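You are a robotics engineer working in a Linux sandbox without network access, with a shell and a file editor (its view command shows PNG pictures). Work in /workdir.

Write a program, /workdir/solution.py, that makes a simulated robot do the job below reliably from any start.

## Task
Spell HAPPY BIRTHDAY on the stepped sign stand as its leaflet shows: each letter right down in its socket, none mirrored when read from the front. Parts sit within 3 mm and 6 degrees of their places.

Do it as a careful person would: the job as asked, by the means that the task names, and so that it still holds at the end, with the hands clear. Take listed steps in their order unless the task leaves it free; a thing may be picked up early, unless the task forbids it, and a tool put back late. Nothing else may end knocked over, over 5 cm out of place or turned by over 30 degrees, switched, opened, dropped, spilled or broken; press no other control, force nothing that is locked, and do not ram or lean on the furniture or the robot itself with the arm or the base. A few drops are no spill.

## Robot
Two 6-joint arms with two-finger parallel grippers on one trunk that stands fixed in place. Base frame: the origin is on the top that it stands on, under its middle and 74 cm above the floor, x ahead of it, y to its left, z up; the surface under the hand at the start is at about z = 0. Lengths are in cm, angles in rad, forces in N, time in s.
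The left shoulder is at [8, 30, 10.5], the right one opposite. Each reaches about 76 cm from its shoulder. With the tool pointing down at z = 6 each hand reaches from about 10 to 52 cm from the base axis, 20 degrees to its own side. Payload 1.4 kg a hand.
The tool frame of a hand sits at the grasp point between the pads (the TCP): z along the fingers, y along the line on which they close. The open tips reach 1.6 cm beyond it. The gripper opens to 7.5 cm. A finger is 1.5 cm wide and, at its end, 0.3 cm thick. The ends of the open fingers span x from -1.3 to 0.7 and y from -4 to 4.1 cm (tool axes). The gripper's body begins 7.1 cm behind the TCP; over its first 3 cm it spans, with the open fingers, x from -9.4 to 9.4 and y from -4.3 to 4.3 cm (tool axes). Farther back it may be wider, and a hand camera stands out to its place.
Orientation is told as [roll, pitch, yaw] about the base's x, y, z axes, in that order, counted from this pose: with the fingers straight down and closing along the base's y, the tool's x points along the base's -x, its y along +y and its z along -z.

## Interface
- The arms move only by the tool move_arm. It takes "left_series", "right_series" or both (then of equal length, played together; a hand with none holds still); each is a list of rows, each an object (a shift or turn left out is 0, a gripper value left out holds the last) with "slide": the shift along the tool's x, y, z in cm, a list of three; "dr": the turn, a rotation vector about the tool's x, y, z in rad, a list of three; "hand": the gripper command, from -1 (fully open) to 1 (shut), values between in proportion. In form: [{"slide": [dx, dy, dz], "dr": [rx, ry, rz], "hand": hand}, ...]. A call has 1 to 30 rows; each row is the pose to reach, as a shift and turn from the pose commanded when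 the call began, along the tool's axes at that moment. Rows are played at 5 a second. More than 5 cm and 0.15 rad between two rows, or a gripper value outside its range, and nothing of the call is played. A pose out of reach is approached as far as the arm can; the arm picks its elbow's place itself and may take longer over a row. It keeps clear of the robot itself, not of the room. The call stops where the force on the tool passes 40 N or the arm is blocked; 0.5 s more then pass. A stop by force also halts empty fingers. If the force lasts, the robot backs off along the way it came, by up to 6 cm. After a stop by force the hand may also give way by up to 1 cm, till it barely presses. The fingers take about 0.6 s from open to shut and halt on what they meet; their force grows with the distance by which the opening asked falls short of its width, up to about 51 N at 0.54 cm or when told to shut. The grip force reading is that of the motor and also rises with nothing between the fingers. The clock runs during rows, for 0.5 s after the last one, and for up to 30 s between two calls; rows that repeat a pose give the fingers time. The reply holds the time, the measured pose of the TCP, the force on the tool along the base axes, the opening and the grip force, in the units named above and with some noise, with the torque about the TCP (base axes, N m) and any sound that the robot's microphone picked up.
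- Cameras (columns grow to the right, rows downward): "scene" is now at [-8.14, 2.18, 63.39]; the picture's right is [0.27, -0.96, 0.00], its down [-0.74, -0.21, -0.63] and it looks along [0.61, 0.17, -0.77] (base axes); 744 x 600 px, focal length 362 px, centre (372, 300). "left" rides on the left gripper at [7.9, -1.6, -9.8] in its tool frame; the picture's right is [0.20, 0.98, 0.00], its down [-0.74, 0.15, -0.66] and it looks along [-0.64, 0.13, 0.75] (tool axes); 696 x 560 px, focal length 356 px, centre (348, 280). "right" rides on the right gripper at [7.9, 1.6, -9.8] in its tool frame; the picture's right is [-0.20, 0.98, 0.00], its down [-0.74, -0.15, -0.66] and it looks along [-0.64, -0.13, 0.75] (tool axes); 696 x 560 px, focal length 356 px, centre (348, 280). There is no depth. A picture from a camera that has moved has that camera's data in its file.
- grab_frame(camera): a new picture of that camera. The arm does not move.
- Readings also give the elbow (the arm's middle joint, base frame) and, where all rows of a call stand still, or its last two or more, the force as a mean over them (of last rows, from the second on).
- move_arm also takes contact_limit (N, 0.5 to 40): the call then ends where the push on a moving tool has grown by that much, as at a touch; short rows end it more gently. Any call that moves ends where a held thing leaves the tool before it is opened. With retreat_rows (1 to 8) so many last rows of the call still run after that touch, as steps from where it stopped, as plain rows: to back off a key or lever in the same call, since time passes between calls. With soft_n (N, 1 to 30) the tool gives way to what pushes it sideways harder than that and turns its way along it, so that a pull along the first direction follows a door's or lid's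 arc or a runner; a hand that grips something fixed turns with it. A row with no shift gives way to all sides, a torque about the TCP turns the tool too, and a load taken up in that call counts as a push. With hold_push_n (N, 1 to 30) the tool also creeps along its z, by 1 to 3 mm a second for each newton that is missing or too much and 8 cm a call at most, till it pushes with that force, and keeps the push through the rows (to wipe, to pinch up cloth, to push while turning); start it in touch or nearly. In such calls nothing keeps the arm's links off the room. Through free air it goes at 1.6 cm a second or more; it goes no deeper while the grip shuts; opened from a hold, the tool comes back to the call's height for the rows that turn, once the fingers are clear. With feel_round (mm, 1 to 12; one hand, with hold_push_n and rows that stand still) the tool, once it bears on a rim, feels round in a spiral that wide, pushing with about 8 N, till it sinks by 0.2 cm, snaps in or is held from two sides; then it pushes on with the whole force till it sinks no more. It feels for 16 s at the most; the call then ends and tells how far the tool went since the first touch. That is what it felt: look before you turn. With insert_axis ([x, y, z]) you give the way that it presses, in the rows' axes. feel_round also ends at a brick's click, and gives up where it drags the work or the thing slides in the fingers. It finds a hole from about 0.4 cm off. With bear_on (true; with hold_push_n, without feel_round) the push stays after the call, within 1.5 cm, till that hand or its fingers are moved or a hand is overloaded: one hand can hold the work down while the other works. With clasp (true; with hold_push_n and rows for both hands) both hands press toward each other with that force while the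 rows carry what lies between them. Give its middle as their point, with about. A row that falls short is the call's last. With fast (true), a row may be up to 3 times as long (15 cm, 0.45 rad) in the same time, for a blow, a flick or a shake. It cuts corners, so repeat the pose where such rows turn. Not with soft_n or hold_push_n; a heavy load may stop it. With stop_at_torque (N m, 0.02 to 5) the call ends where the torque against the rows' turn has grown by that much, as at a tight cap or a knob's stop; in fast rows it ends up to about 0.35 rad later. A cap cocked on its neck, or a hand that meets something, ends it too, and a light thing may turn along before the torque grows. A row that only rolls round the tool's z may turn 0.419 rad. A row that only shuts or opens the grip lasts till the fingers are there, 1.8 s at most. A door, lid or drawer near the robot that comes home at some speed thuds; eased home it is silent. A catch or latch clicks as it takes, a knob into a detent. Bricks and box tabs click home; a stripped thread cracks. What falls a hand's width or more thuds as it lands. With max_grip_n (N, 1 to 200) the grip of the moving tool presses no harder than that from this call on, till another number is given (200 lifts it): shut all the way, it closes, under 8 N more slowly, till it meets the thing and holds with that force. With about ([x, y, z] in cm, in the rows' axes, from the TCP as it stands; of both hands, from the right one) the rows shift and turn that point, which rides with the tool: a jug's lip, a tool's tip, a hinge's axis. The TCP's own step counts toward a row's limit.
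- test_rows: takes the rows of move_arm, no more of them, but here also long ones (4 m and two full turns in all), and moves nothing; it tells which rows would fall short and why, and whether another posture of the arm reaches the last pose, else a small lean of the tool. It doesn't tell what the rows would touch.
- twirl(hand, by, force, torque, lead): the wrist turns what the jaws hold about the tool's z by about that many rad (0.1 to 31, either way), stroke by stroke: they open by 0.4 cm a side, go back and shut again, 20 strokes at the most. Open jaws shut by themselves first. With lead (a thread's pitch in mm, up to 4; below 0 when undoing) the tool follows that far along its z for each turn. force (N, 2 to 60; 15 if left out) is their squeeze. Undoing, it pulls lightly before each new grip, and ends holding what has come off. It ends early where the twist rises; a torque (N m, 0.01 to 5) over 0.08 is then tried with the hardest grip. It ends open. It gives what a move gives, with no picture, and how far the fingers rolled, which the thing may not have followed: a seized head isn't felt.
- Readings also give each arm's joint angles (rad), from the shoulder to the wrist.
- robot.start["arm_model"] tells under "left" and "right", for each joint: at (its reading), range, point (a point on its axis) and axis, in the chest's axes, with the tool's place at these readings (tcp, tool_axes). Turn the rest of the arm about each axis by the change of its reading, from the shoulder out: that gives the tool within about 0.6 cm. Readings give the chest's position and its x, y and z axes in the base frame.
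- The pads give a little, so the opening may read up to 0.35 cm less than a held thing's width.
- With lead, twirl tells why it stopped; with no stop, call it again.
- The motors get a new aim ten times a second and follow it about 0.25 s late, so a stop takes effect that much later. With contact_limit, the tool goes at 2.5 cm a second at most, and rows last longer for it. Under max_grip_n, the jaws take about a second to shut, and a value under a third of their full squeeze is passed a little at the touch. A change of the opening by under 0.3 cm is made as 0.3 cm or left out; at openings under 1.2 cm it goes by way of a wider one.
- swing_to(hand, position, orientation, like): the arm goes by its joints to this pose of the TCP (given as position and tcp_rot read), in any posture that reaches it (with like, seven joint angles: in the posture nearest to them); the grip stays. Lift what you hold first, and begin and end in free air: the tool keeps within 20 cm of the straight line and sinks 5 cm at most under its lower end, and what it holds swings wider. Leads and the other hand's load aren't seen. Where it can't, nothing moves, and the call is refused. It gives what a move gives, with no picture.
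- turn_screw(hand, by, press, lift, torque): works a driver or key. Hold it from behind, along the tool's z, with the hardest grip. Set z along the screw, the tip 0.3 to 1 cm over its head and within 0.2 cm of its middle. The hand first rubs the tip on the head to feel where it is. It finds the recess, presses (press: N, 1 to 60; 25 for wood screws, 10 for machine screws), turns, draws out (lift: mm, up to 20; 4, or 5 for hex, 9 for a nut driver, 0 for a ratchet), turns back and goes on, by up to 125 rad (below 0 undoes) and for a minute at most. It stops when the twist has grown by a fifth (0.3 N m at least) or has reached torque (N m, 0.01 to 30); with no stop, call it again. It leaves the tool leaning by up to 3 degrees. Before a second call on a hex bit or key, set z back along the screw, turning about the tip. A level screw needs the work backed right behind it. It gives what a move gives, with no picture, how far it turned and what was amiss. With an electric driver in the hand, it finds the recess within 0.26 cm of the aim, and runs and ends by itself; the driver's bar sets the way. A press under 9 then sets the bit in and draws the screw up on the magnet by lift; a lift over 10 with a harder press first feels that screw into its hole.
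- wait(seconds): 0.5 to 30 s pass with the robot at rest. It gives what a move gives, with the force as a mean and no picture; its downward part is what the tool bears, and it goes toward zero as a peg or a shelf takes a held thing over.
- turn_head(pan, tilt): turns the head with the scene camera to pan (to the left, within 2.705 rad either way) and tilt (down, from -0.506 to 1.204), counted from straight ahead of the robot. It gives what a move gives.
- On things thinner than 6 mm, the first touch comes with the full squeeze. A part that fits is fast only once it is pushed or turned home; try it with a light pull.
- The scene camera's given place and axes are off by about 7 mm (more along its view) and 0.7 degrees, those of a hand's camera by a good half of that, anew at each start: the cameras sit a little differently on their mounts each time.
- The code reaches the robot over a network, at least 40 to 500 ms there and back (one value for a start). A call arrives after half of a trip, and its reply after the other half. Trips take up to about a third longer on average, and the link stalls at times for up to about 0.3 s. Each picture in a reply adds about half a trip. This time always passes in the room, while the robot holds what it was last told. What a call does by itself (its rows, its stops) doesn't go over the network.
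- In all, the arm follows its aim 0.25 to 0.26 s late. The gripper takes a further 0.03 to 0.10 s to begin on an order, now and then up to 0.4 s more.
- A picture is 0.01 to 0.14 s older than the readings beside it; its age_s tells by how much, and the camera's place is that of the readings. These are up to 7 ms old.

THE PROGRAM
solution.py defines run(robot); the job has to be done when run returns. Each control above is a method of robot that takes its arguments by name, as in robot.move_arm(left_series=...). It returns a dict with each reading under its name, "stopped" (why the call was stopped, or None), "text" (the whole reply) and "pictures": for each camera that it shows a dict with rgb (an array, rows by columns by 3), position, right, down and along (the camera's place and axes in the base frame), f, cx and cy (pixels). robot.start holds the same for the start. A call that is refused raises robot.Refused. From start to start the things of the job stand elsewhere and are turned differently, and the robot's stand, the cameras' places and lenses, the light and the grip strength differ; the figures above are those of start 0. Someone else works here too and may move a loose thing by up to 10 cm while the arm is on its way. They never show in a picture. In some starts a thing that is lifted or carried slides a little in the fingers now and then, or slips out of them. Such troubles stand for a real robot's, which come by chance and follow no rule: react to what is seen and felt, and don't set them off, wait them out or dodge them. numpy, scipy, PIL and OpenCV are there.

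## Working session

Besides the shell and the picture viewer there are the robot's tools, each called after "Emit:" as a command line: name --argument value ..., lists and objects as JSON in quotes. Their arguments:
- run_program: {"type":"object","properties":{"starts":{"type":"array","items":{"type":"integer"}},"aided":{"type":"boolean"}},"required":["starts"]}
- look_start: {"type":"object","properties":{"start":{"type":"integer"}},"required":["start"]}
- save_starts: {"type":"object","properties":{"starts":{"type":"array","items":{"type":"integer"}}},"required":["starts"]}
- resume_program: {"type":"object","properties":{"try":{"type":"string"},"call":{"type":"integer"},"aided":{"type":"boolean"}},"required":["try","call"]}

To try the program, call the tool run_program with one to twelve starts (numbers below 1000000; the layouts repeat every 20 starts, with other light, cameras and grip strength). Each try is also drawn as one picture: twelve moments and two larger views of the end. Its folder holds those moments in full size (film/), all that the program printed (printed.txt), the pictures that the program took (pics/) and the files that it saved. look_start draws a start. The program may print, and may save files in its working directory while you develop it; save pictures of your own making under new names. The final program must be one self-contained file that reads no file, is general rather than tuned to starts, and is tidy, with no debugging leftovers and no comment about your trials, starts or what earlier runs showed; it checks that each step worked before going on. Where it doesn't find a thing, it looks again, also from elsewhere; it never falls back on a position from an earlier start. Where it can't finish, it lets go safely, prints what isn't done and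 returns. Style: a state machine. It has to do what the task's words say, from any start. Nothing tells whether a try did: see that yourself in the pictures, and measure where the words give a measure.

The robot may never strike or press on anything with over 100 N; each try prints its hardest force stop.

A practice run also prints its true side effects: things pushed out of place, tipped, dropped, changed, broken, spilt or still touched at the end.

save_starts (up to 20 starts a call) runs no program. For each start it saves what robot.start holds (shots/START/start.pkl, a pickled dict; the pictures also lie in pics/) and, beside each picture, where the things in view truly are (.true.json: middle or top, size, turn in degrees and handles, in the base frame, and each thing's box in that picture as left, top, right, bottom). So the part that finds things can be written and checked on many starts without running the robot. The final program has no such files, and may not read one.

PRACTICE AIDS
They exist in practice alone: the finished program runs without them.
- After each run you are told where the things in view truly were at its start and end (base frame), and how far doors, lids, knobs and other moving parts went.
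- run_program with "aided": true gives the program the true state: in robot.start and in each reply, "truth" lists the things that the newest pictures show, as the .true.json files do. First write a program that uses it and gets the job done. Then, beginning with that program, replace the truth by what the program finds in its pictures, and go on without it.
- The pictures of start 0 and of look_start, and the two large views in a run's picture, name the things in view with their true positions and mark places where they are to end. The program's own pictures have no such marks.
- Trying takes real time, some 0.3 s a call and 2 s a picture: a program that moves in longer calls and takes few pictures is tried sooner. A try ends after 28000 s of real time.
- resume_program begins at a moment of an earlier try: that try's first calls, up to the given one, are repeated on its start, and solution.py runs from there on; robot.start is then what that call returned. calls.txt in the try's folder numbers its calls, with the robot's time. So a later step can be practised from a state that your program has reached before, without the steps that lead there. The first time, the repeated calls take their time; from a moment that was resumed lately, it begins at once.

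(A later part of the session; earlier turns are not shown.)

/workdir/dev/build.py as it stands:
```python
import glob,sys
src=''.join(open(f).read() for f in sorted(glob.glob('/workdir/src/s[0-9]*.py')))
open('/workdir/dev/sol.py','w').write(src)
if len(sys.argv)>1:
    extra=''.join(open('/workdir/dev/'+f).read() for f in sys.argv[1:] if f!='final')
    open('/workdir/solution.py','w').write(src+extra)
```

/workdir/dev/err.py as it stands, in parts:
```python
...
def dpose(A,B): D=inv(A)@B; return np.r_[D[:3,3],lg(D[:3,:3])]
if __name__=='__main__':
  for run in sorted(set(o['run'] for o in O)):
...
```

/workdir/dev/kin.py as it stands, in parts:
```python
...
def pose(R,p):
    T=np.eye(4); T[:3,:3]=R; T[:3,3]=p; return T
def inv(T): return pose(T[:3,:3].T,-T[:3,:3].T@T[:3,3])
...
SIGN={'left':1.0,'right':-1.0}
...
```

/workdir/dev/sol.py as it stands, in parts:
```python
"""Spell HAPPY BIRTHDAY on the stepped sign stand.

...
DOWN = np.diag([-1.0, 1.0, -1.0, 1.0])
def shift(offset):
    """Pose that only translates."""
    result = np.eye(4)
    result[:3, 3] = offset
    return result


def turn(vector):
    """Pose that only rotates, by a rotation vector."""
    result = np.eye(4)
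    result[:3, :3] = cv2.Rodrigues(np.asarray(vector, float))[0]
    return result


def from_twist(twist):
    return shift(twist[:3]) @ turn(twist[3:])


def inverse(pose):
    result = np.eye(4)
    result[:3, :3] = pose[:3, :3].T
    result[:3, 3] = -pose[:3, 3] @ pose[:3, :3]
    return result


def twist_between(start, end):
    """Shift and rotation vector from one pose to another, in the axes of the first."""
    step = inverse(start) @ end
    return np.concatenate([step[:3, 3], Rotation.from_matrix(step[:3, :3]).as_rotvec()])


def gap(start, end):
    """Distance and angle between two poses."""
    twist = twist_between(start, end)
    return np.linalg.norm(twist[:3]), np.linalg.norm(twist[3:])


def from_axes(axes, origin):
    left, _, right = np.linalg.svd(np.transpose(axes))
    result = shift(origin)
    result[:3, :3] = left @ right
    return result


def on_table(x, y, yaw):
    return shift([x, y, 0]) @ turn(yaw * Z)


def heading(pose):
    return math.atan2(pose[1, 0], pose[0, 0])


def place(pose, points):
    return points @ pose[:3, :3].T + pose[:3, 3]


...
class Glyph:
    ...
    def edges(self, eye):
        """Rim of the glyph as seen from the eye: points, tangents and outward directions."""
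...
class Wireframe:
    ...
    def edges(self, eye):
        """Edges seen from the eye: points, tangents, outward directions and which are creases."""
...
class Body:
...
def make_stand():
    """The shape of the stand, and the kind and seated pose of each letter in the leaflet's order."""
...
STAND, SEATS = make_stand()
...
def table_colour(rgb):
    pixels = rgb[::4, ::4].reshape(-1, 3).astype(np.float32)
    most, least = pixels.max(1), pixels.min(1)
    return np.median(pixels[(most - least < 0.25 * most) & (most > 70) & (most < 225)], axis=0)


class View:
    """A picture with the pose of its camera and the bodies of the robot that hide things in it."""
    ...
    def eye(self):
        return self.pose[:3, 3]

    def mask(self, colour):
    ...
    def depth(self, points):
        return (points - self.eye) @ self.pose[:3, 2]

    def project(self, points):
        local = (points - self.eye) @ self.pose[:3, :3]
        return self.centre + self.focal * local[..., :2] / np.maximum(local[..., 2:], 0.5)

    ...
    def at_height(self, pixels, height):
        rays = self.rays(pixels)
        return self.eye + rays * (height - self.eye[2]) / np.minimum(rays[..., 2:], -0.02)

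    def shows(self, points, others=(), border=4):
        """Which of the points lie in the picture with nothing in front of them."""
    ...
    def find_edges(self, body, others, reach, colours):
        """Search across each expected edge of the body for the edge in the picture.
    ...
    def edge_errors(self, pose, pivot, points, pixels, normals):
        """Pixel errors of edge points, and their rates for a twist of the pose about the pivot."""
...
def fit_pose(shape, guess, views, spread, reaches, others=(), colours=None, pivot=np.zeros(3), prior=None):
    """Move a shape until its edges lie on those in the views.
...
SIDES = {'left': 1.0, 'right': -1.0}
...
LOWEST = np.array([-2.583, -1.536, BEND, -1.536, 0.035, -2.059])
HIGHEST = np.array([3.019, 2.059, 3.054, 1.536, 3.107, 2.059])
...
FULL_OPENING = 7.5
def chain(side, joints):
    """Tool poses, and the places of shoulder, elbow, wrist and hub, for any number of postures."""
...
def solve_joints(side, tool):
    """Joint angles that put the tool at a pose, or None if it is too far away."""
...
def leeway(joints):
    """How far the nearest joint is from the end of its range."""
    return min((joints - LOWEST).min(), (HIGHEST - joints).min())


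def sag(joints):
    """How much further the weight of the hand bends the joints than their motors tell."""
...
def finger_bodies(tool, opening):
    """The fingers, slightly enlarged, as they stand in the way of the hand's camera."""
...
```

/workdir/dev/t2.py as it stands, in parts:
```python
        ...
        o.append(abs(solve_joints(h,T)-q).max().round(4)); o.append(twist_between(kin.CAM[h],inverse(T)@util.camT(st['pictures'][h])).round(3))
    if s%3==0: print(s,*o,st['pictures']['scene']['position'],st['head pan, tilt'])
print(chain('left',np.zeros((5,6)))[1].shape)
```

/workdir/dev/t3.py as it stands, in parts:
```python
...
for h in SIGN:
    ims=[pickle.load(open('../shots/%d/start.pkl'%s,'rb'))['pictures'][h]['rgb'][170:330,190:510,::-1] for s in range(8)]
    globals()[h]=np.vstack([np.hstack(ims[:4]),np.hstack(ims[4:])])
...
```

View /workdir/view/a.jpg

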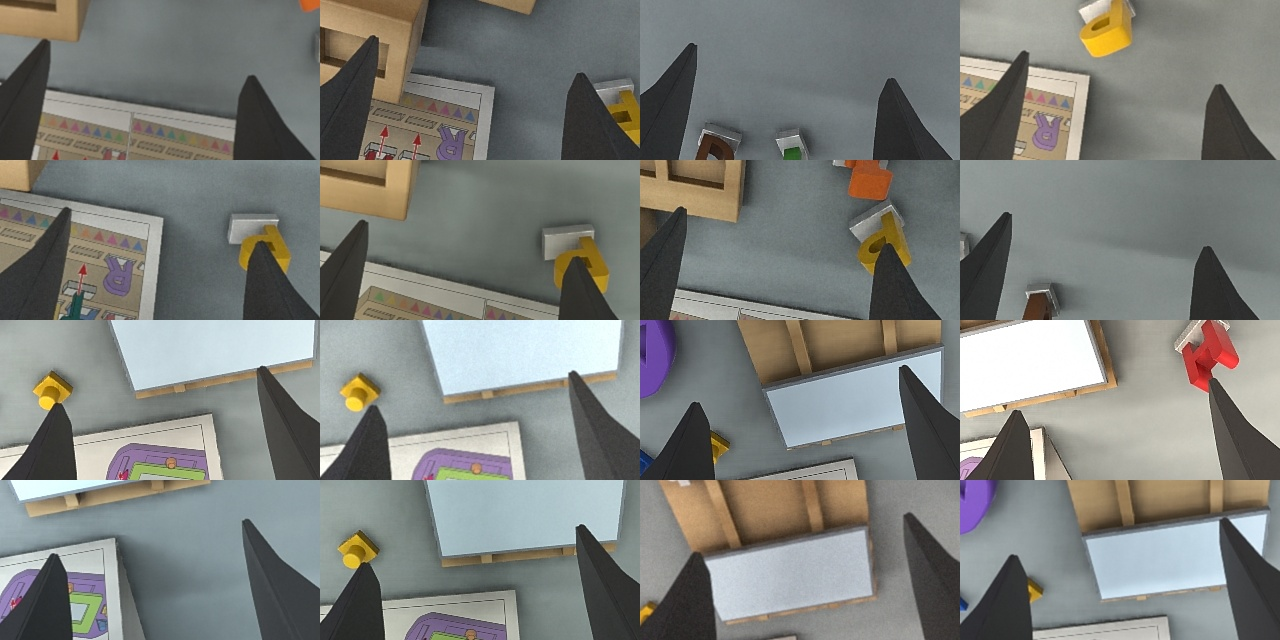

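```bash
cd /workdir/src
cat > s5_arm.py <<'EOF'

# ---------------------------------------------------------------- moving an arm

ROW_SHIFT, ROW_TURN = 4.2, 0.135        # longest step between two rows of a call
FINGERTIP = np.array([0.45, 3.9, 1.6])  # outermost point of an open finger, as its camera sees it


class Halted(Exception):
    """A move did not run to its end."""


class Arm:
    """One arm. Postures are joint angles as the motors read them; poses are calibrated ones."""

    def __init__(self, robot, side):
        self.robot, self.side = robot, side
        sign = SIDES[side]
        self.lens = from_axes([[0.202 * sign, 0.979, 0.002 * sign], [-0.738, 0.153 * sign, -0.657],
                               [-0.643, 0.133 * sign, 0.754]], [7.88, -1.57 * sign, -9.8])
        self.errors = np.zeros(12)      # offsets of the joints, then the twist of the camera's mount
        self.grey = table_colour(np.asarray(robot.start['pictures'][side]['rgb'])[:200])
        self.read(robot.start)
        self.command, self.in_step = self.posture, False
        self.trim = np.zeros(6)         # what is added to a command to make up for friction and load

    def read(self, reply):
        tool = shift(reply[self.side + '_position'])
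        tool[:3, :3] = Rotation.from_euler('xyz', reply[self.side + '_tcp_rot']).as_matrix() @ DOWN[:3, :3]
        self.posture = self.posture_of(tool, reply)
        self.opening = reply[self.side + '_gripper_width']
        self.force = np.array(reply[self.side + '_force'])

    def posture_of(self, tool, reply=None):
        posture = solve_joints(self.side, tool)
        if posture is None:
            return np.delete(reply[self.side + '_joint angles'], 2) if reply else self.posture
        return posture

    def bent(self, postures):
        return postures + self.errors[:6] + sag(postures)

    def tool(self, posture=None):
        return chain(self.side, self.bent(self.posture if posture is None else posture))[0]

    def camera(self, posture=None):
        return self.tool(posture) @ self.lens @ from_twist(self.errors[6:])

    def aim(self, tool, room=0.03):
        """The posture that brings the tool to a pose with that much room in every joint, or None."""
        joints = solve_joints(self.side, tool)
        if joints is None:
            return None
        posture = joints - self.errors[:6] - sag(joints)
        return posture if min(leeway(joints), leeway(posture)) > room else None

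    def make_view(self, picture):
        read = from_axes([picture['right'], picture['down'], picture['along']], picture['position'])
        self.posture = self.posture_of(read @ inverse(self.lens))
        return View(picture, self.grey, self.camera(), finger_bodies(self.tool(), self.opening))

    def look(self):
        return self.make_view(self.robot.grab_frame(camera=self.side)['pictures'][self.side])

    def play(self, commands, opening=None, **options):
        """One call through the commanded postures."""
        start, rows = chain(self.side, self.command)[0], []
        for tool in chain(self.side, commands)[0]:
            twist = twist_between(start, tool)
            rows.append({'slide': twist[:3].tolist(), 'dr': twist[3:].tolist()})
            if opening is not None:
                rows[-1]['hand'] = float(np.clip(1 - opening / 3.77, -1, 1)) if opening < FULL_OPENING else -1.0
        try:
            reply = self.robot.move_arm(**{self.side + '_series': rows}, **options)
        except self.robot.Refused as refusal:
            raise Halted(str(refusal)) from None
        self.read(reply)
        self.command = np.array(commands[-1])
        trouble = reply['stopped'] or next((key for key in reply if 'out of reach' in key), None)
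        if trouble:
            self.command, self.trim, self.in_step = self.posture, np.zeros(6), False
            raise Halted(trouble)

    def get_in_step(self):
        """Give an absolute command, so that the shifts of later rows start from a known pose."""
        tool = chain(self.side, self.posture)[0]
        angles = Rotation.from_matrix((tool @ DOWN)[:3, :3]).as_euler('xyz')
        try:
            reply = self.robot.swing_to(hand=self.side, position=tool[:3, 3].tolist(), orientation=angles.tolist(),
                                        like=np.insert(self.posture, 2, 0).tolist())
        except self.robot.Refused:
            return
        self.command, self.trim, self.in_step = self.posture, np.zeros(6), True
        self.read(reply)

    def sweep(self, posture, opening=None):
        """Move all joints evenly to a posture, easing in and out."""
        self.trim = np.zeros(6)
        tools = chain(self.side, np.linspace(self.command, posture, 13))[0]
        steps = np.array([gap(*pair) for pair in zip(tools, tools[1:])]) / [ROW_SHIFT, ROW_TURN]
        length = 12 * steps.max()
        calls = int(length / 18) + 1
        eased = (1 - np.cos(np.linspace(0, math.pi, int(1.57 * length / calls) + 3)[1:])) / 2
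        for end in np.linspace(self.command, posture, calls + 1)[1:]:
            self.play(self.command + eased[:, None] * (end - self.command), opening)

    def path(self, tools, step):
        """Commands along straight lines from the commanded pose through the given ones."""
        commands, start = [], self.tool(self.command - self.trim)
        for tool in tools:
            twist, (length, angle) = twist_between(start, tool), gap(start, tool)
            count = int(max(length / step, angle / min(0.2 * step, 0.1))) + 1
            commands += [self.aim(start @ from_twist(twist * (i + 1) / count), 0.004) for i in range(count)]
            start = tool
        if any(command is None for command in commands):
            raise Halted('the way is out of reach')
        return [np.clip(command + self.trim, LOWEST + 0.002, HIGHEST - 0.002) for command in commands]

    def glide(self, *tools, step=1.0, **options):
        """Move the tool along straight lines, by about that many cm a row."""
        commands = self.path(tools, step)
        commands.append(commands[-1])
        for first in range(0, len(commands), 30):
            self.play(commands[first:first + 30], **options)

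    def settle(self, tool, within=0.08, rounds=4, step=1.0):
        """Glide to a pose in free air, and correct the command until the joints are there."""
        self.glide(tool, step=step)
        wanted = self.command - self.trim
        for _ in range(rounds):
            length, angle = gap(self.tool(), tool)
            if length < within and angle < 0.1 * within:
                break
            self.trim = np.clip(self.trim + wanted - self.posture, -0.03, 0.03)
            self.play([np.clip(wanted + self.trim, LOWEST + 0.002, HIGHEST - 0.002)] * 2)

    def set_opening(self, opening, rows=3):
        self.play([self.command] * rows, opening)


@dataclass
class Sighting:
    """The stand as a hand's camera saw it."""
    arm: Arm
    posture: np.ndarray
    view: View
    fit: Fit


def find_fingertips(views):
    """Pixels of the two open fingertips: the top of what is dark in all pictures alike."""
    dark = np.median([view.value for view in views], axis=0) < 0.62
    _, parts = cv2.connectedComponents(dark.astype(np.uint8))
    rows, columns = np.nonzero(parts == np.bincount(parts[dark], minlength=1).argmax())
    tips = []
    for half in (columns < views[0].centre[0], columns > views[0].centre[0]):
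        if not half.any():
            return None
        top = rows[half].min()
        tips.append([columns[half & (rows <= top + 2)].mean(), top - 0.5])
    return np.array(tips)


def calibrate(sightings, stand):
    """Fit the errors of the arms and the pose of the stand to the sightings.

    Returns that pose and, for each sighting, its misfit in standard deviations.
    """
    arms = list(dict.fromkeys(sighting.arm for sighting in sightings))
    noise = np.diag(np.repeat([0.08, 0.0035], 3) ** 2)
    spread = np.repeat([0.012, 0.04, 0.3, 0.006], 3)
    weights = [np.linalg.inv(np.linalg.cholesky(noise + np.linalg.inv(each.fit.information + 1e-3 * np.eye(6))))
               for each in sightings]
    seen = [inverse(each.view.pose) @ each.fit.pose for each in sightings]
    views = {arm: [each.view for each in sightings if each.arm is arm] for arm in arms}
    tips = {arm: find_fingertips(views[arm]) for arm in arms if len(views[arm]) >= 3}

    def misfits(values):
        for index, arm in enumerate(arms):
            arm.errors = values[3 + 12 * index:15 + 12 * index]
        parts = []
        for each, weight, relative in zip(sightings, weights, seen):
            pivot = shift(inverse(relative)[:3, 3])
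            parts.append(weight @ twist_between(on_table(*values[:3]) @ pivot, each.arm.camera(each.posture) @ relative @ pivot))
        for arm, pixels in tips.items():
            if pixels is not None:
                local = place(inverse(arm.lens @ from_twist(arm.errors[6:])), FINGERTIP * [[1, -1, 1], [1, 1, 1]])
                view = views[arm][0]
                parts.append((view.centre + view.focal * local[:, :2] / local[:, 2:] - pixels).ravel() / 0.8)
        return np.concatenate(parts + [arm.errors / spread for arm in arms])

    start = np.concatenate([[*stand[:2, 3], heading(stand)]] + [arm.errors for arm in arms])
    scale = np.concatenate([[0.5, 0.5, 0.02]] + [spread] * len(arms))
    values = least_squares(misfits, start, loss='soft_l1', f_scale=2.0, x_scale=scale, ftol=1e-4).x
    misfit = misfits(values)[:6 * len(sightings)].reshape(-1, 6)
    return on_table(*values[:3]), np.sqrt((misfit ** 2).mean(1))

EOF
cat > s6_finding.py <<'EOF'

# ---------------------------------------------------------------- finding the things

def blobs(mask, least):
    """Pixel coordinates of each patch of the mask that has at least that many."""
    count, parts, stats, _ = cv2.connectedComponentsWithStats(mask)
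    for index in range(1, count):
        left, top, width, height, area = stats[index]
        if area >= least:
            yield np.argwhere(parts[top:top + height, left:left + width] == index)[:, ::-1] + [left, top]


def find_stand(view, others=()):
    """The stand anywhere in a picture that shows it from afar, or None."""
    fits, spread = [], [3, 3, 0.5, 0.02, 0.02, 0.3]
    for pixels in blobs(cv2.morphologyEx(view.mask('wood'), cv2.MORPH_OPEN, np.ones((3, 3))), 600):
        points = view.at_height(pixels, 3.5)[:, :2]
        if np.linalg.norm(np.median(points, axis=0)) > 80:
            continue
        middle, sides, angle = cv2.minAreaRect(points.astype(np.float32))
        if not 20 < max(sides) < 50:
            continue
        yaw = math.radians(angle + (90 if sides[1] > sides[0] else 0))
        for half, forward, aslant in itertools.product((0, math.pi), (-1.5, 0, 1.5), (-0.08, 0, 0.08)):
            guess = on_table(*middle, yaw + half + aslant) @ shift(forward * Y)
            fits.append(fit_pose(STAND, guess, [view], spread, (8, 6, 4, 3, 3), others))
    best = max(fits, key=lambda fit: fit.hits, default=None)
    return best if best and best.hits > 250 and best.share > 0.4 else None


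def sight_stand(view, stand, others=(), search=True):
    """Fit the stand in a hand's picture, allowing for a camera that points some degrees off."""
    pivot, spread = place(inverse(stand), view.eye), np.repeat([1.5, 0.06], 3)
    best = None
    for across, down in itertools.product((0, -0.06, 0.06), repeat=2) if search else [(0, 0)]:
        guess = view.pose @ turn([down, across, 0]) @ inverse(view.pose) @ stand
        fit = fit_pose(STAND, guess, [view], spread, (24, 16, 10, 6, 4, 3, 3), others, pivot=pivot)
        best = fit if best is None or fit.hits > best.hits else best
        if best.share > 0.7:
            break
    return best if best.hits > 120 and best.share > 0.45 else None

EOF
cd ../dev; python build.py; cat > off.py <<'EOF'
import pickle,glob,types,sys
from sol import *
import sol
np.set_printoptions(precision=3,suppress=True,linewidth=200)
def tpose(t): return on_table(*t['centre'][:2],math.radians(t['yaw']))
def load(s):
    L=pickle.load(open('../runs/007_start%d/log.pkl'%s,'rb')); st=pickle.load(open('../shots/%d/start.pkl'%s,'rb'))
    rb=types.SimpleNamespace(start=st); return L,{h:Arm(rb,h) for h in SIDES},st
def draw(view,bodies,others=(),gain=140):
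    im=np.clip(view.image[:,:,::-1]*gain,0,255).astype(np.uint8).copy(); k=3
    im=cv2.resize(im,None,fx=k,fy=k,interpolation=cv2.INTER_CUBIC)
    for b in bodies:
        oth=[o for o in others if o is not b]
        for col,rim in b.shape.rims.items():
            P=place(b.pose,rim.edges(place(inverse(b.pose),view.eye))[0]); P=P[view.shows(P,[b,*oth])]
            for q in view.project(P): cv2.circle(im,tuple(((q+0.5)*k*16-8).astype(int)),16,(0,0,255),-1,cv2.LINE_AA,4)
        P,uv,n,_=view.find_edges(b,oth,3,None); e=view.edge_errors(b.pose,np.zeros(3),P,uv,n)[0]
        for q in view.project(place(b.pose,P))[abs(e)<0.9]: cv2.circle(im,tuple(((q+0.5)*k*16-8).astype(int)),18,(0,255,0),-1,cv2.LINE_AA,4)
    return im
def crop(view,im,P,r,size=300):
    c=(view.project(P)+0.5)*3; s=r*view.focal/view.depth(P)*3*2/size
    return cv2.warpAffine(im,np.array([[s,0,c[0]-s*size/2],[0,s,c[1]-s*size/2]]),(size,size),flags=cv2.WARP_INVERSE_MAP|cv2.INTER_AREA)
if __name__=='__main__':
  import time
  out={}
  for s in (3,10,15):
    L,arms,st=load(s); S=[]; t0=time.time()
    p=st['pictures']['scene']; v=View(p,table_colour(p['rgb'][250:500,150:600]),from_axes([p['right'],p['down'],p['along']],p['position']))
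    f=find_stand(v); stand=on_table(*f.pose[:2,3],heading(f.pose)); tr=[t for t in L[-1]['truth'] if 'stand' in t['name']]
    print(s,'scene',f.hits,f.share,stand[:2,3],math.degrees(heading(stand)),time.time()-t0, tr and (tr[0]['centre'],tr[0]['yaw']))
    n=0
    for l in L:
        if l['tag']==('stand',):
            n+=1
            if n%2: continue
            a=arms[l['cam']]; v=a.make_view(l['pic']); f=sight_stand(v,stand)
            if f: S.append(Sighting(a,a.posture,v,f))
    print(len(S),n//2,time.time()-t0,np.round([x.fit.share for x in S],2))
    stand,mis=calibrate(S,stand); print(stand[:2,3],math.degrees(heading(stand)),mis.round(1),time.time()-t0)
    for a in arms.values(): print(a.errors[:6]*57,a.errors[6:9],a.errors[9:]*57,find_fingertips([x.view for x in S if x.arm is a]).ravel())
    out[s]=(stand,{h:a.errors for h,a in arms.items()})
  pickle.dump(out,open('cal.pkl','wb'))
EOF
python off.py
```

```text
3 scene 681 0.8753213367609255 [37.46   6.221] -87.29305261421796 0.3944108486175537 ([38.9, 6.9, 3.4], -87.0)
29 30 2.772608995437622 [0.7  0.76 0.78 0.71 0.82 0.85 0.8  0.87 0.71 0.85 0.73 0.71 0.82 0.89 0.83 0.78 0.87 0.89 0.75 0.8  0.82 0.86 0.82 0.9  0.8  0.55 0.89 0.83 0.73]
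[40.052  7.846] -86.09238987856784 [ 1.2  0.4  0.7 12.1  1.2  0.7  1.3  1.7  0.9  1.1 14.9  0.8  1.   0.6  0.9  0.5  0.9  1.8  0.7  0.8  0.7  0.4  0.4  0.3  0.8  0.5  0.8  0.4  0.9] 4.454361200332642
[-1.779 -0.033 -0.907 -0.438  0.357  0.803] [-0.249 -0.095 -0.507] [0.041 0.195 0.014] [253.733 220.5   448.824 253.5  ]
[ 1.182 -0.359 -0.659 -4.051 -0.009  1.841] [ 0.351 -0.342 -0.445] [ 0.138 -0.521 -0.509] [246.095 259.5   442.609 227.5  ]
10 scene 666 0.8560411311053985 [38.153  8.998] -85.95108197291232 0.19031310081481934 ([38.1, 9.1, 3.4], -86.0)
30 30 3.0377042293548584 [0.82 0.71 0.77 0.85 0.77 0.81 0.74 0.78 0.87 0.81 0.88 0.8  0.79 0.86 0.84 0.79 0.8  0.81 0.87 0.81 0.7  0.82 0.78 0.86 0.72 0.81 0.76 0.82 0.75 0.82]
[38.724  7.59 ] -88.50717761617413 [14.  13.4 11.9  0.7  1.2  1.4 14.5  1.3  2.8  0.7  1.8  0.7  1.4  0.7  2.4  0.7  0.4  0.8  0.4  0.5  1.   0.3  0.6  0.9  0.7  0.6  0.3  0.6  0.4  0.5] 4.220342636108398
[ 1.812 -0.508 -1.001 -1.869 -0.399 -1.215] [-0.17   0.004  0.4  ] [ 0.254 -0.029 -0.587] [250.412 214.5   452.696 251.5  ]
[-1.702 -0.036 -0.618  2.639  2.743 -1.598] [-0.176  0.302 -0.024] [ 0.092 -0.028  0.106] [252.36 243.5  456.5  206.5 ]
15 scene 676 0.8688946015424165 [40.679  8.588] -92.76729805606742 0.36870360374450684 ([41.0, 8.4, 3.4], -92.0)
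29 30 1.6679108142852783 [0.78 0.69 0.82 0.83 0.85 0.8  0.66 0.86 0.83 0.86 0.79 0.88 0.73 0.75 0.89 0.85 0.83 0.83 0.88 0.84 0.83 0.85 0.79 0.77 0.8  0.87 0.86 0.84 0.77]
[40.513  8.809] -91.86940835307215 [0.9 1.  0.3 0.9 0.6 1.  1.2 0.8 0.8 0.5 0.9 1.1 0.4 0.6 0.6 0.8 0.5 0.5 0.9 0.7 0.9 0.4 0.6 0.6 0.6 0.6 0.6 0.7 0.6] 2.5816617012023926
[-0.075 -0.503  0.15   1.273  1.203 -1.637] [ 0.011  0.203 -0.132] [-0.021  0.354  0.304] [242.143 210.5   443.192 244.5  ]
[-0.032 -0.526 -0.099  0.61  -0.268  1.947] [0.216 0.216 0.2  ] [0.104 0.043 0.149] [241.591 245.5   446.714 207.5  ]
```

```bash
cd /workdir/dev; sed -i 's/    stand,mis=calibrate(S,stand); print/    stand,mis=calibrate(S,stand); bad=[x for x,m in zip(S,mis) if m>4]; S=[x for x,m in zip(S,mis) if m<=4]; stand,mis=calibrate(S,stand); [print("bad",twist_between(stand,x.arm.camera(x.posture)@inverse(x.view.pose)@x.fit.pose),x.fit.hits,x.fit.share) for x in bad]; print/' off.py; python off.py | grep -v "^29\|^30"
```

```text
3 scene 681 0.8753213367609255 [37.46   6.221] -87.29305261421796 0.40015339851379395 ([38.9, 6.9, 3.4], -87.0)
bad [ 3.845 -0.115 -0.118 -0.    -0.003 -0.009] 204 0.7083333333333334
bad [ 3.794 -0.192 -0.322 -0.002  0.009  0.   ] 280 0.7329842931937173
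[39.848  8.07 ] -85.81198928989548 [1.2 0.3 0.7 0.9 0.8 0.7 1.2 0.8 0.8 0.5 0.7 0.6 0.9 0.5 0.9 1.8 0.7 0.8 0.7 0.5 0.3 0.3 0.8 0.5 0.9 0.4 1. ] 5.078388929367065
[-1.882 -0.515 -0.165 -0.658  0.255  1.068] [-0.261 -0.095 -0.573] [0.045 0.183 0.148] [253.733 220.5   448.824 253.5  ]
[ 1.524 -0.313 -0.718 -4.057 -0.013  1.878] [ 0.361 -0.341 -0.44 ] [ 0.144 -0.555 -0.521] [246.095 259.5   442.609 227.5  ]
10 scene 666 0.8560411311053985 [38.153  8.998] -85.95108197291232 0.202880859375 ([38.1, 9.1, 3.4], -86.0)
bad [ 3.726  0.108 -0.014 -0.002  0.001  0.003] 343 0.8166666666666667
bad [ 3.942 -0.01   0.019 -0.003 -0.003 -0.005] 429 0.7114427860696517
bad [ 4.016  0.065  0.206  0.004 -0.007 -0.01 ] 312 0.7741935483870968
bad [ 3.632 -0.05  -0.343 -0.008  0.007  0.   ] 365 0.741869918699187
[38.569  7.753] -88.29247254877949 [0.6 0.9 0.7 0.6 0.5 0.6 1.  0.7 0.8 0.7 1.1 0.7 0.5 0.8 0.4 0.5 1.  0.3 0.6 0.9 0.7 0.6 0.3 0.6 0.4 0.5] 4.990217685699463
[ 1.933 -0.368 -0.755 -2.431 -0.548 -0.612] [-0.183  0.084  0.065] [ 0.448 -0.179 -0.317] [250.412 214.5   452.5   251.5  ]
[-1.438 -0.014 -0.65   2.635  2.737 -1.557] [-0.171  0.304 -0.02 ] [ 0.104 -0.047  0.096] [252.36 243.5  456.5  206.5 ]
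15 scene 676 0.8688946015424165 [40.679  8.588] -92.76729805606742 0.39611315727233887 ([41.0, 8.4, 3.4], -92.0)
[40.513  8.809] -91.8694096030305 [0.9 1.  0.3 0.9 0.6 1.  1.2 0.8 0.8 0.5 0.9 1.1 0.4 0.6 0.6 0.8 0.5 0.5 0.9 0.7 0.9 0.4 0.6 0.6 0.6 0.6 0.6 0.7 0.6] 3.090200901031494
[-0.075 -0.503  0.15   1.273  1.203 -1.637] [ 0.011  0.203 -0.132] [-0.021  0.354  0.304] [242.143 210.5   443.192 244.5  ]
[-0.032 -0.526 -0.099  0.61  -0.268  1.947] [0.216 0.216 0.2  ] [0.104 0.043 0.149] [241.591 245.5   446.714 207.5  ]
```

```bash
cd /workdir/dev; cat > t4.py <<'EOF'
from off import *
cal=pickle.load(open('cal.pkl','rb'))
import os
if not os.path.exists('sight.pkl'):
  out={}
  for s in (3,10,15):
    L,arms,st=load(s); stand=cal[s][0]; S=[]
    for h in arms: arms[h].errors=cal[s][1][h]
    prev={}
    for l in L:
        if l['tag']==('stand',):
            a=arms[l['cam']]; v=a.make_view(l['pic']); f=sight_stand(v,stand,search=False)
            if f and gap(f.pose,stand)[0]<1 and a.side in prev: S.append((a.side,a.posture,inverse(v.pose)@f.pose,f.information,np.sign(a.posture-prev[a.side])))
            prev[a.side]=a.posture
    tr=[t for t in L[-1]['truth'] if 'stand' in t['name']][0]
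    out[s]=(S,tpose(tr),{h:a.lens for h,a in arms.items()})
  pickle.dump(out,open('sight.pkl','wb'))
out=pickle.load(open('sight.pkl','rb'))
for s,(S,W,lens) in out.items():
  for h in SIDES:
    V=[x for x in S if x[0]==h]; Q=np.array([x[1] for x in V]); SG=np.array([x[4] for x in V])
    sol.SAG=np.ones(3); G=sag(Q)
    for mode in (0,1,2,3):
        def f(x,show=False):
            q=Q+x[:6]+G*np.r_[0,x[12:15]*1e-3,0,0]*(mode>0)+SG*x[18:24]*(mode==3)
            T=chain(h,q)[0]; B=shift([6,30*SIDES[h],0]); Wd=shift(np.r_[x[15:17]*(mode>=2),0])@W
            r=[]
            for t,v in zip(T,V):
                pv=shift(inverse(v[2])[:3,3]); r.append(twist_between(Wd@turn(Z*x[17])@pv,t@lens[h]@from_twist(x[6:12])@v[2]@pv))
            r=np.array(r)
            if show: return r
            return np.r_[(r/np.repeat([0.08,0.0035],3)).ravel(),x[:12]/np.repeat([0.012,0.04,0.3,0.006],3),x[12:15]/2,x[15:17]/2,x[17]/0.005,x[18:]/0.005]
        r=least_squares(f,np.zeros(24),loss='soft_l1',x_scale=0.01); x=r.x
        print(s,h[0],len(V),mode,round(r.cost),(np.sqrt((f(x,True)**2).mean(0))*[1,1,1,57,57,57]).round(2),(x[:6]*57).round(1),x[6:9].round(2),x[12:15].round(2),x[15:17].round(2),(x[17]*57).round(1),(x[18:]*1000).round(1) if mode==3 else '')
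EOF
python t4.py
```

```text
3 l 29 0 84 [0.09 0.08 0.12 0.22 0.26 0.21] [ 0.3 -0.2  0.1 -0.1  0.3  1.4] [-0.21 -0.33 -0.56] [0. 0. 0.] [0. 0.] -0.7 
3 l 29 1 73 [0.09 0.08 0.09 0.2  0.23 0.21] [ 0.3 -0.9  0.2 -0.1  0.3  1.5] [-0.22 -0.39 -0.51] [ 0.41 -0.15  1.12] [0. 0.] -0.6 
3 l 29 2 70 [0.09 0.07 0.09 0.19 0.24 0.21] [-0.3 -0.6 -0.2 -0.1  0.3  1.4] [-0.23 -0.36 -0.49] [ 0.34 -0.04  0.99] [0.36 0.3 ] -0.1 
3 l 29 3 61 [0.07 0.07 0.09 0.17 0.24 0.19] [-0.3 -0.5 -0.3 -0.4  0.3  1.5] [-0.25 -0.25 -0.54] [0.35 0.14 1.01] [0.4  0.22] -0.1 [-2.3 -0.6 -0.1  0.5 -0.9 -0.5]
3 r 29 0 210 [0.16 0.28 0.32 0.2  0.18 0.21] [ 1.5 -2.4  2.4 -3.8 -0.   2. ] [ 0.13 -0.77 -0.52] [0. 0. 0.] [0. 0.] 1.0 
3 r 29 1 190 [0.18 0.26 0.21 0.25 0.22 0.2 ] [ 1.5 -4.1  4.2 -3.9 -0.1  2.1] [ 0.17 -0.76 -0.51] [ 0.8  -1.03  0.85] [0. 0.] 0.9 
3 r 29 2 61 [0.07 0.07 0.1  0.14 0.18 0.21] [ 0.3 -0.3 -0.2 -3.8 -0.   2. ] [ 0.33 -0.47 -0.47] [ 0.24 -0.13  0.66] [1.76 0.4 ] -0.0 
3 r 29 3 52 [0.05 0.06 0.1  0.14 0.17 0.17] [ 0.3 -0.1 -0.3 -3.9 -0.   1.9] [ 0.32 -0.39 -0.49] [ 0.21 -0.05  0.66] [1.81 0.42] -0.0 [-1.7 -1.2 -1.4 -0.2 -0.9  0.6]
10 l 29 0 203 [0.22 0.22 0.3  0.28 0.27 0.2 ] [ 1.  -1.9  2.7 -3.2 -0.5  0. ] [-0.1   0.25 -0.33] [0. 0. 0.] [0. 0.] -0.8 
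10 l 29 1 189 [0.22 0.22 0.21 0.3  0.3  0.2 ] [ 0.9 -2.9  4.9 -3.5 -0.5  0.1] [-0.12  0.26 -0.35] [ 0.64 -1.38  2.  ] [0. 0.] -0.8 
10 l 29 2 74 [0.07 0.1  0.09 0.24 0.27 0.2 ] [-0.3 -0.3 -0.  -2.5 -0.5 -0.4] [-0.11  0.03 -0.  ] [ 0.19 -0.04  0.81] [1.32 0.  ] -0.1 
10 l 29 3 67 [0.06 0.1  0.09 0.24 0.26 0.15] [-0.3 -0.  -0.1 -2.6 -0.5 -0.4] [-0.12  0.08 -0.04] [0.07 0.02 0.59] [ 1.34 -0.03] -0.1 [-2.   1.   0.1 -0.3 -0.3 -0.6]
10 r 29 0 106 [0.17 0.11 0.14 0.17 0.16 0.22] [-0.2  2.  -1.3  2.4  2.8 -2. ] [-0.15  0.53 -0.24] [0. 0. 0.] [0. 0.] -0.5 
10 r 29 1 99 [0.17 0.11 0.1  0.15 0.2  0.22] [-0.2  2.7 -2.7  2.6  2.8 -2. ] [-0.17  0.5  -0.24] [-0.31  0.75 -0.43] [0. 0.] -0.5 
10 r 29 2 51 [0.07 0.07 0.09 0.16 0.14 0.22] [ 0.6  0.1 -0.2  2.9  2.7 -1.6] [-0.17  0.06 -0.06] [ 0.19 -0.12  1.22] [-1.07 -0.22] -0.1 
10 r 29 3 43 [0.06 0.07 0.08 0.14 0.13 0.19] [ 0.6  0.1 -0.5  2.9  2.7 -1.5] [-0.15  0.1  -0.05] [0.2  0.05 1.15] [-1.05 -0.16] -0.1 [-1.5 -0.5 -1.  -0.6 -1.5 -0.4]
15 l 26 0 115 [0.13 0.07 0.2  0.27 0.38 0.31] [-0.   0.7 -0.   1.1  1.4 -1.9] [ 0.12  0.37 -0.1 ] [0. 0. 0.] [0. 0.] -0.1 
15 l 26 1 107 [0.12 0.07 0.17 0.27 0.36 0.31] [-0.   1.  -2.4  1.1  1.4 -1.9] [ 0.13  0.38 -0.08] [-0.16  1.65 -0.12] [0. 0.] -0.1 
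15 l 26 2 88 [0.08 0.07 0.17 0.23 0.36 0.31] [ 0.1 -0.1 -0.3  1.1  1.3 -1.6] [ 0.1   0.3  -0.12] [0.04 0.73 0.59] [-0.38  0.27] 0.0 
15 l 26 3 86 [0.08 0.07 0.16 0.24 0.35 0.29] [ 0.   0.1 -0.4  1.   1.3 -1.7] [ 0.11  0.31 -0.15] [-0.03  0.79  0.43] [-0.34  0.26] 0.0 [-1.3  0.3 -0.3 -0.8 -0.1 -0.8]
15 r 29 0 54 [0.08 0.08 0.1  0.08 0.14 0.15] [-0.7  0.2  0.5  0.6 -0.2  2.2] [0.21 0.22 0.08] [0. 0. 0.] [0. 0.] -0.7 
15 r 29 1 51 [0.08 0.08 0.09 0.09 0.13 0.15] [-0.7 -0.4 -0.2  0.7 -0.2  2.2] [0.22 0.21 0.1 ] [0.23 0.4  0.07] [0. 0.] -0.7 
15 r 29 2 48 [0.07 0.08 0.09 0.09 0.13 0.15] [ 0.1 -0.7 -0.   0.7 -0.2  2.3] [0.2  0.14 0.13] [0.28 0.4  0.17] [-0.58  0.36] -0.0 
15 r 29 3 35 [0.05 0.06 0.09 0.09 0.11 0.11] [ 0.1 -0.4 -0.1  0.8 -0.2  2.4] [0.2  0.16 0.11] [0.24 0.33 0.07] [-0.58  0.45] -0.0 [-2.2  0.1  0.2 -0.3 -1.2  0.7]
```

```bash
cd /workdir/dev; python -c "
from util import *
for s in (0,3,10,15,6,9):
    st=pickle.load(open('../shots/%d/start.pkl'%s,'rb'))
    print(s,[ (h,st['arm_model'][h]['point'][0],st['arm_model'][h]['point'][1],st[h+'_elbow'],st[h+'_position']) for h in SIGN],st['chest position'])
print(st['text'][:1500])
"
```

```text
0 [('left', [6.0, 30.0, -4.09], [8.0, 29.98, 0.0], [19.19, 29.9, 34.4], [39.58, 29.69, 11.74]), ('right', [6.0, -30.0, -4.09], [8.0, -29.98, 0.0], [19.51, -29.89, 34.2], [39.66, -29.66, 12.21])] [0.0, 0.0, 10.5]
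3 [('left', [6.0, 30.0, -4.09], [8.0, 29.98, 0.0], [19.4, 29.89, 34.3], [39.74, 29.67, 12.74]), ('right', [6.0, -30.0, -4.09], [8.0, -29.98, 0.0], [19.6, -29.9, 34.19], [39.77, -29.66, 12.71])] [-0.02, 0.01, 10.5]
10 [('left', [6.0, 30.0, -4.09], [8.0, 29.98, 0.0], [19.19, 29.9, 34.41], [39.46, 29.65, 11.76]), ('right', [6.0, -30.0, -4.09], [8.0, -29.99, 0.0], [19.5, -29.88, 34.31], [39.86, -29.64, 12.17])] [-0.01, -0.0, 10.49]
15 [('left', [6.0, 30.0, -4.09], [8.0, 29.98, 0.0], [19.2, 29.9, 34.41], [39.72, 29.64, 11.68]), ('right', [6.0, -30.0, -4.09], [8.0, -29.98, 0.0], [19.5, -29.9, 34.3], [39.72, -29.64, 12.21])] [-0.01, 0.01, 10.49]
6 [('left', [6.0, 30.0, -4.09], [8.0, 29.98, 0.0], [19.2, 29.9, 34.41], [39.3, 29.65, 11.75]), ('right', [6.0, -30.0, -4.09], [8.0, -29.98, 0.0], [19.48, -29.88, 34.19], [39.78, -29.64, 12.22])] [-0.01, -0.0, 10.51]
9 [('left', [6.0, 30.0, -4.09], [8.0, 29.98, 0.0], [19.21, 29.9, 34.39], [39.63, 29.65, 11.64]), ('right', [6.0, -30.0, -4.09], [8.0, -29.98, 0.0], [19.5, -29.9, 34.3], [39.66, -29.65, 12.17])] [-0.0, 0.02, 10.5]
clock: 0.0
left_position: [39.63, 29.65, 11.64]
left_tcp_rot: [-0.004, 0.016, 0.0]
left_force: [0.3, 0.1, -0.2]
left_moment: [-0.03, 0.03, -0.02]
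left_gripper_width: 7.51
left_grip_force: 0.1
left_joint angles: [0.007, 0.438, 0.0, 1.325, 1.395, 1.567, 0.009]
left_elbow: [19.21, 29.9, 34.39]
right_position: [39.66, -29.65, 12.17]
right_tcp_rot: [0.005, 0.026, 0.004]
right_force: [-0.7, 0.2, -0.5]
right_moment: [-0.01, -0.02, -0.02]
right_gripper_width: 7.51
right_grip_force: 0.0
right_joint angles: [0.007, 0.452, 0.0, 1.286, 1.429, 1.566, 0.003]
right_elbow: [19.5, -29.9, 34.3]
chest position: [-0.0, 0.02, 10.5]
chest axes: [[1.0, 0.0, 0.0], [0.0, 1.0, 0.0], [0.0, 0.0, 1.0]]
head pan, tilt: [0.173, 0.827]
```

```bash
cd /workdir/dev; cat > t5.py <<'EOF'
from off import *
out=pickle.load(open('sight.pkl','rb'))
for s,(S,W,lens) in out.items():
  for h in SIDES:
    V=[x for x in S if x[0]==h]; Q=np.array([x[1] for x in V]); SG=np.array([x[4] for x in V])
    sol.SAG=np.array([2.2e-4,1.5e-4,7e-4]); G=sag(Q)
    for mode in (0,1,2,3):
        def f(x,show=False):
            q=Q+x[:6]+G+SG*np.array([-2,0,0,0,-1,0])*1e-3
            B=shift([6,30*SIDES[h],0]); B=B@from_twist(np.r_[x[12:14],x[14]*(mode>0),x[15:17]*(mode>1),0])@inverse(B); T=B@chain(h,q)[0]
            r=[]
            for t,v in zip(T,V):
                M=v[2].copy(); M[:3,3]*=1+x[18]*(mode>2)
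                pv=shift(inverse(M)[:3,3]); r.append(twist_between(W@turn(Z*x[17])@pv,t@lens[h]@from_twist(x[6:12])@M@pv))
            r=np.array(r)
            if show: return r
            return np.r_[(r/np.repeat([0.08,0.0035],3)).ravel(),x[:12]/np.repeat([0.012,0.04,0.3,0.006],3),x[12:15]/2,x[15:17]/0.02,x[17]/0.005,x[18]/0.02]
        r=least_squares(f,np.zeros(19),loss='soft_l1',x_scale=0.01); x=r.x
        print(s,h[0],len(V),mode,round(r.cost),(np.sqrt((f(x,True)**2).mean(0))*[1,1,1,57,57,57]).round(2),(x[:6]*57).round(1),x[6:9].round(2),x[12:15].round(2),(x[15:18]*57).round(2),x[18].round(4))
EOF
python t5.py
```

```text
3 l 29 0 62 [0.07 0.07 0.09 0.17 0.25 0.19] [-0.3 -0.3 -0.4 -0.3  0.3  1.4] [-0.24 -0.26 -0.53] [-0.42 -0.24  0.  ] [ 0.    0.   -0.06] 0.0
3 l 29 1 62 [0.07 0.07 0.09 0.17 0.25 0.19] [-0.3 -0.3 -0.4 -0.3  0.3  1.4] [-0.25 -0.25 -0.54] [-0.42 -0.24 -0.05] [ 0.    0.   -0.06] 0.0
3 l 29 2 31 [0.05 0.06 0.04 0.17 0.11 0.09] [-0.4  0.  -0.  -0.4 -0.4  1.5] [-0.24 -0.22 -0.54] [-0.03 -0.06 -0.05] [ 0.33 -0.94 -0.06] 0.0
3 l 29 3 31 [0.05 0.06 0.04 0.17 0.11 0.09] [-0.4  0.  -0.  -0.4 -0.4  1.5] [-0.24 -0.22 -0.54] [-0.04 -0.05 -0.03] [ 0.32 -0.94 -0.06] 0.0004
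3 r 29 0 55 [0.05 0.06 0.1  0.14 0.18 0.17] [ 0.3 -0.1 -0.6 -3.9 -0.   2. ] [ 0.33 -0.4  -0.49] [-1.81 -0.45  0.  ] [ 0.    0.   -0.03] 0.0
3 r 29 1 54 [0.05 0.06 0.1  0.14 0.18 0.17] [ 0.3 -0.1 -0.9 -3.6 -0.   1.9] [ 0.33 -0.33 -0.53] [-1.8  -0.42 -0.21] [ 0.    0.   -0.03] 0.0
3 r 29 2 29 [0.04 0.05 0.06 0.11 0.11 0.1 ] [ 0.3  0.1 -0.7 -3.8 -1.   2.3] [ 0.32 -0.43 -0.47] [-1.37 -0.7  -0.04] [-0.4  -0.95 -0.04] 0.0
3 r 29 3 29 [0.04 0.05 0.06 0.11 0.11 0.1 ] [ 0.3  0.1 -0.7 -3.8 -1.   2.3] [ 0.32 -0.43 -0.47] [-1.38 -0.7  -0.02] [-0.4  -0.95 -0.04] 0.0004
10 l 29 0 68 [0.06 0.1  0.09 0.24 0.28 0.16] [-0.3 -0.3 -0.3 -2.6 -0.5 -0.4] [-0.13  0.08 -0.03] [-1.34  0.03  0.  ] [ 0.    0.   -0.05] 0.0
10 l 29 1 67 [0.05 0.09 0.09 0.24 0.28 0.16] [-0.3 -0.3 -1.  -1.9 -0.5 -0.4] [-0.15  0.17 -0.08] [-1.31  0.02 -0.44] [ 0.    0.   -0.05] 0.0
10 l 29 2 34 [0.05 0.08 0.04 0.24 0.09 0.09] [-0.4  0.2 -0.6 -2.1 -1.3 -0.3] [-0.14  0.16 -0.07] [-0.95  0.22 -0.35] [ 0.32 -1.01 -0.06] 0.0
10 l 29 3 33 [0.04 0.08 0.04 0.23 0.09 0.09] [-0.4  0.3 -0.7 -2.2 -1.3 -0.3] [-0.13  0.16 -0.11] [-1.    0.24 -0.28] [ 0.28 -1.03 -0.06] 0.0029
10 r 29 0 45 [0.06 0.08 0.08 0.15 0.13 0.19] [ 0.7  0.1 -0.6  2.9  2.7 -1.5] [-0.14  0.15 -0.06] [1.07 0.11 0.  ] [ 0.   0.  -0.1] 0.0
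10 r 29 1 45 [0.06 0.07 0.08 0.15 0.13 0.19] [ 0.7  0.1 -0.9  3.3  2.7 -1.5] [-0.14  0.27 -0.12] [ 1.07  0.14 -0.3 ] [ 0.   0.  -0.1] 0.0
10 r 29 2 34 [0.05 0.07 0.07 0.14 0.11 0.16] [ 0.7  0.  -0.7  3.2  2.1 -1.3] [-0.16  0.27 -0.1 ] [ 1.33 -0.03 -0.27] [-0.37 -0.55 -0.11] 0.0
10 r 29 3 32 [0.05 0.07 0.07 0.14 0.11 0.16] [ 0.7  0.2 -0.6  2.9  2.1 -1.3] [-0.16  0.26 -0.13] [ 1.28 -0.08 -0.1 ] [-0.31 -0.58 -0.11] 0.0037
15 l 26 0 91 [0.07 0.07 0.17 0.26 0.37 0.3 ] [ 0.1 -0.4  0.5  1.1  1.3 -1.6] [ 0.1   0.29 -0.15] [ 0.37 -0.26  0.  ] [0.   0.   0.01] 0.0
15 l 26 1 90 [0.08 0.06 0.17 0.25 0.37 0.3 ] [ 0.1 -0.4  0.4  1.3  1.3 -1.6] [ 0.1   0.33 -0.17] [ 0.38 -0.25 -0.14] [0.   0.   0.01] 0.0
15 l 26 2 75 [0.08 0.06 0.17 0.27 0.23 0.32] [ 0.   0.4  0.3  1.3  0.7 -1.6] [ 0.11  0.29 -0.14] [ 0.66 -0.17 -0.15] [-0.11 -1.04  0.01] 0.0
15 l 26 3 75 [0.08 0.06 0.16 0.27 0.23 0.32] [ 0.   0.5  0.2  1.3  0.7 -1.6] [ 0.13  0.29 -0.19] [ 0.59 -0.15 -0.12] [-0.14 -1.07  0.01] 0.0035
15 r 29 0 36 [0.05 0.06 0.09 0.09 0.12 0.11] [ 0.1 -0.4  0.2  0.7 -0.2  2.3] [0.2  0.16 0.12] [ 0.58 -0.44  0.  ] [ 0.    0.   -0.03] 0.0
15 r 29 1 35 [0.04 0.06 0.09 0.09 0.12 0.11] [ 0.1 -0.5 -0.1  1.  -0.2  2.3] [0.21 0.33 0.02] [ 0.59 -0.4  -0.35] [ 0.    0.   -0.03] 0.0
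15 r 29 2 20 [0.03 0.05 0.05 0.09 0.1  0.08] [ 0.1 -0.3  0.1  1.  -1.   2.5] [0.18 0.26 0.05] [ 0.95 -0.51 -0.31] [-0.22 -0.81 -0.03] 0.0
15 r 29 3 20 [0.03 0.05 0.05 0.09 0.1  0.08] [ 0.1 -0.3  0.2  0.9 -1.   2.5] [0.19 0.25 0.04] [ 0.93 -0.53 -0.24] [-0.2  -0.82 -0.03] 0.001
```

```bash
cd /workdir/dev; cat > ba2.py <<'EOF'
from off import *
cal=pickle.load(open('cal.pkl','rb'))
views=[]
for s in (3,10,15):
    L,arms,st=load(s); stand=cal[s][0]
    for h in arms: arms[h].errors=cal[s][1][h]
    for l in [l for l in L if l['tag']==('stand',)][::2]:
        a=arms[l['cam']]; v=a.make_view(l['pic']); f=sight_stand(v,stand,search=False)
        del v.hue,v.saturation
        if f and gap(f.pose,stand)[0]<1: views.append([v,f.pose,(s,a.side,a.posture)])
    del L
D=dict(L2=10.546,y0=-5.745,y1=0.82,y2=5.79,h1=2.2,h2=6.8,sx=1.641,sy=1.038,c1=-2.49,c2=3.3,L1=16.567,hb=0.0)
def model(D):
    sol.STEPS=(('HAPPY',D['L2'],D['y1'],D['y2'],D['h2'],D['c2']),('BIRTHDAY',D['L1'],D['y0'],D['y1'],D['h1'],D['c1'])); sol.SOCKET=np.array([D['sx'],D['sy'],0.75])
    return make_stand()[0]
keys=['L2','L1','y1','y2','h1','sx','sy','c1','c2','h2']
for it in range(4):
    S=model(D); P0=S.rims['wood'].points; dP=[]
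    for k in keys:
        P1=model(dict(D,**{k:D[k]+1e-5})).rims['wood'].points; dP.append((P1-P0)/1e-5)
    Hs=0;gs=0; res=[]
    from scipy.spatial import cKDTree
    tree=cKDTree(P0)
    for w in views:
        v=w[0]; w[1]=fit_pose(S,w[1],[v],np.repeat([2,0.1],3),(3,3)).pose
        P,uv,n,_=v.find_edges(Body(S,w[1]),(),3,None); e,A=v.edge_errors(w[1],np.zeros(3),P,uv,n); i=tree.query(P)[1]
        B=np.array([dot(d[i],A[:,:3]) for d in dP]).T; wt=1/(1+(e/0.7)**2)**2*(P[:,2]>0.01)
        AA=np.linalg.inv(A.T@(A*wt[:,None])); AB=A.T@(B*wt[:,None]); Hs=Hs+B.T@(B*wt[:,None])-AB.T@AA@AB; gs=gs+B.T@(wt*e)-AB.T@AA@(A.T@(wt*e))
        res.append(np.column_stack([i,e/np.linalg.norm(A[:,:3],axis=1)]))
    Hs[-1,-1]+=1e7
    for k,d in zip(keys,-np.linalg.solve(Hs,gs)): D[k]+=d
    print({k:round(float(x),3) for k,x in D.items()})
res=np.vstack(res); W=S.rims['wood']
import collections
g=collections.defaultdict(list)
for i,e in res:
    i=int(i); t=abs(W.tangents[i]); key=(W.crease[i],'xyz'[t.argmax()],tuple(W.second[i].astype(int)) ,round(W.points[i][2],1) if t[2]<0.5 else (round(W.points[i][0]),round(W.points[i][1])))
    g[key].append(e)
for k,e in sorted(g.items(),key=str): 
    if len(e)>60: print(*[str(a).replace('np.int64','') for a in k],len(e),np.median(e).round(3),np.std(e).round(3))
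EOF
sed -i 's/        del v.hue,v.saturation/        v.mask("wood"); del v.hue,v.saturation,v.value/' ba2.py; python ba2.py
```

```text
{'L2': 10.547, 'y0': -5.745, 'y1': 0.818, 'y2': 5.795, 'h1': 2.179, 'h2': 6.8, 'sx': 1.641, 'sy': 1.039, 'c1': -2.485, 'c2': 3.298, 'L1': 16.567, 'hb': 0.0}
{'L2': 10.547, 'y0': -5.745, 'y1': 0.816, 'y2': 5.796, 'h1': 2.172, 'h2': 6.8, 'sx': 1.641, 'sy': 1.04, 'c1': -2.483, 'c2': 3.298, 'L1': 16.568, 'hb': 0.0}
{'L2': 10.547, 'y0': -5.745, 'y1': 0.815, 'y2': 5.797, 'h1': 2.169, 'h2': 6.8, 'sx': 1.641, 'sy': 1.04, 'c1': -2.482, 'c2': 3.298, 'L1': 16.568, 'hb': 0.0}
{'L2': 10.547, 'y0': -5.745, 'y1': 0.814, 'y2': 5.797, 'h1': 2.168, 'h2': 6.8, 'sx': 1.641, 'sy': 1.04, 'c1': -2.482, 'c2': 3.299, 'L1': 16.568, 'hb': 0.0}
hole x ((0), (-1), (0)) 2.2 4181 -0.003 0.017
hole x ((0), (-1), (0)) 6.8 2199 -0.008 0.017
hole x ((0), (1), (0)) 2.2 4004 0.003 0.021
hole x ((0), (1), (0)) 6.8 2171 -0.015 0.039
hole y ((-1), (0), (0)) 2.2 2491 0.001 0.022
hole y ((-1), (0), (0)) 6.8 1401 -0.005 0.022
hole y ((1), (0), (0)) 2.2 2586 -0.001 0.021
hole y ((1), (0), (0)) 6.8 1349 -0.007 0.024
plain x ((0), (-1), (0)) 0.0 3289 0.041 0.049
plain y ((-1), (0), (0)) 0.0 186 0.003 0.039
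plain y ((1), (0), (0)) 0.0 259 0.022 0.039
plain z ((0), (-1), (0)) (-11, 1) 439 0.021 0.027
plain z ((0), (-1), (0)) (-17, -6) 146 0.009 0.039
plain z ((0), (-1), (0)) (11, 1) 379 0.033 0.025
plain z ((0), (-1), (0)) (17, -6) 169 0.023 0.032
plain z ((0), (1), (0)) (-11, 6) 234 -0.017 0.038
plain z ((0), (1), (0)) (11, 6) 332 -0.006 0.022
top x ((0), (-1), (0)) 2.2 2420 -0.004 0.012
top x ((0), (-1), (0)) 6.8 2983 0.0 0.021
top x ((0), (1), (0)) 2.2 5109 0.005 0.036
top x ((0), (1), (0)) 6.8 2693 -0.001 0.036
top y ((-1), (0), (0)) 2.2 718 -0.012 0.02
top y ((-1), (0), (0)) 6.8 536 -0.015 0.035
top y ((1), (0), (0)) 2.2 726 -0.007 0.024
top y ((1), (0), (0)) 6.8 497 -0.011 0.031
```

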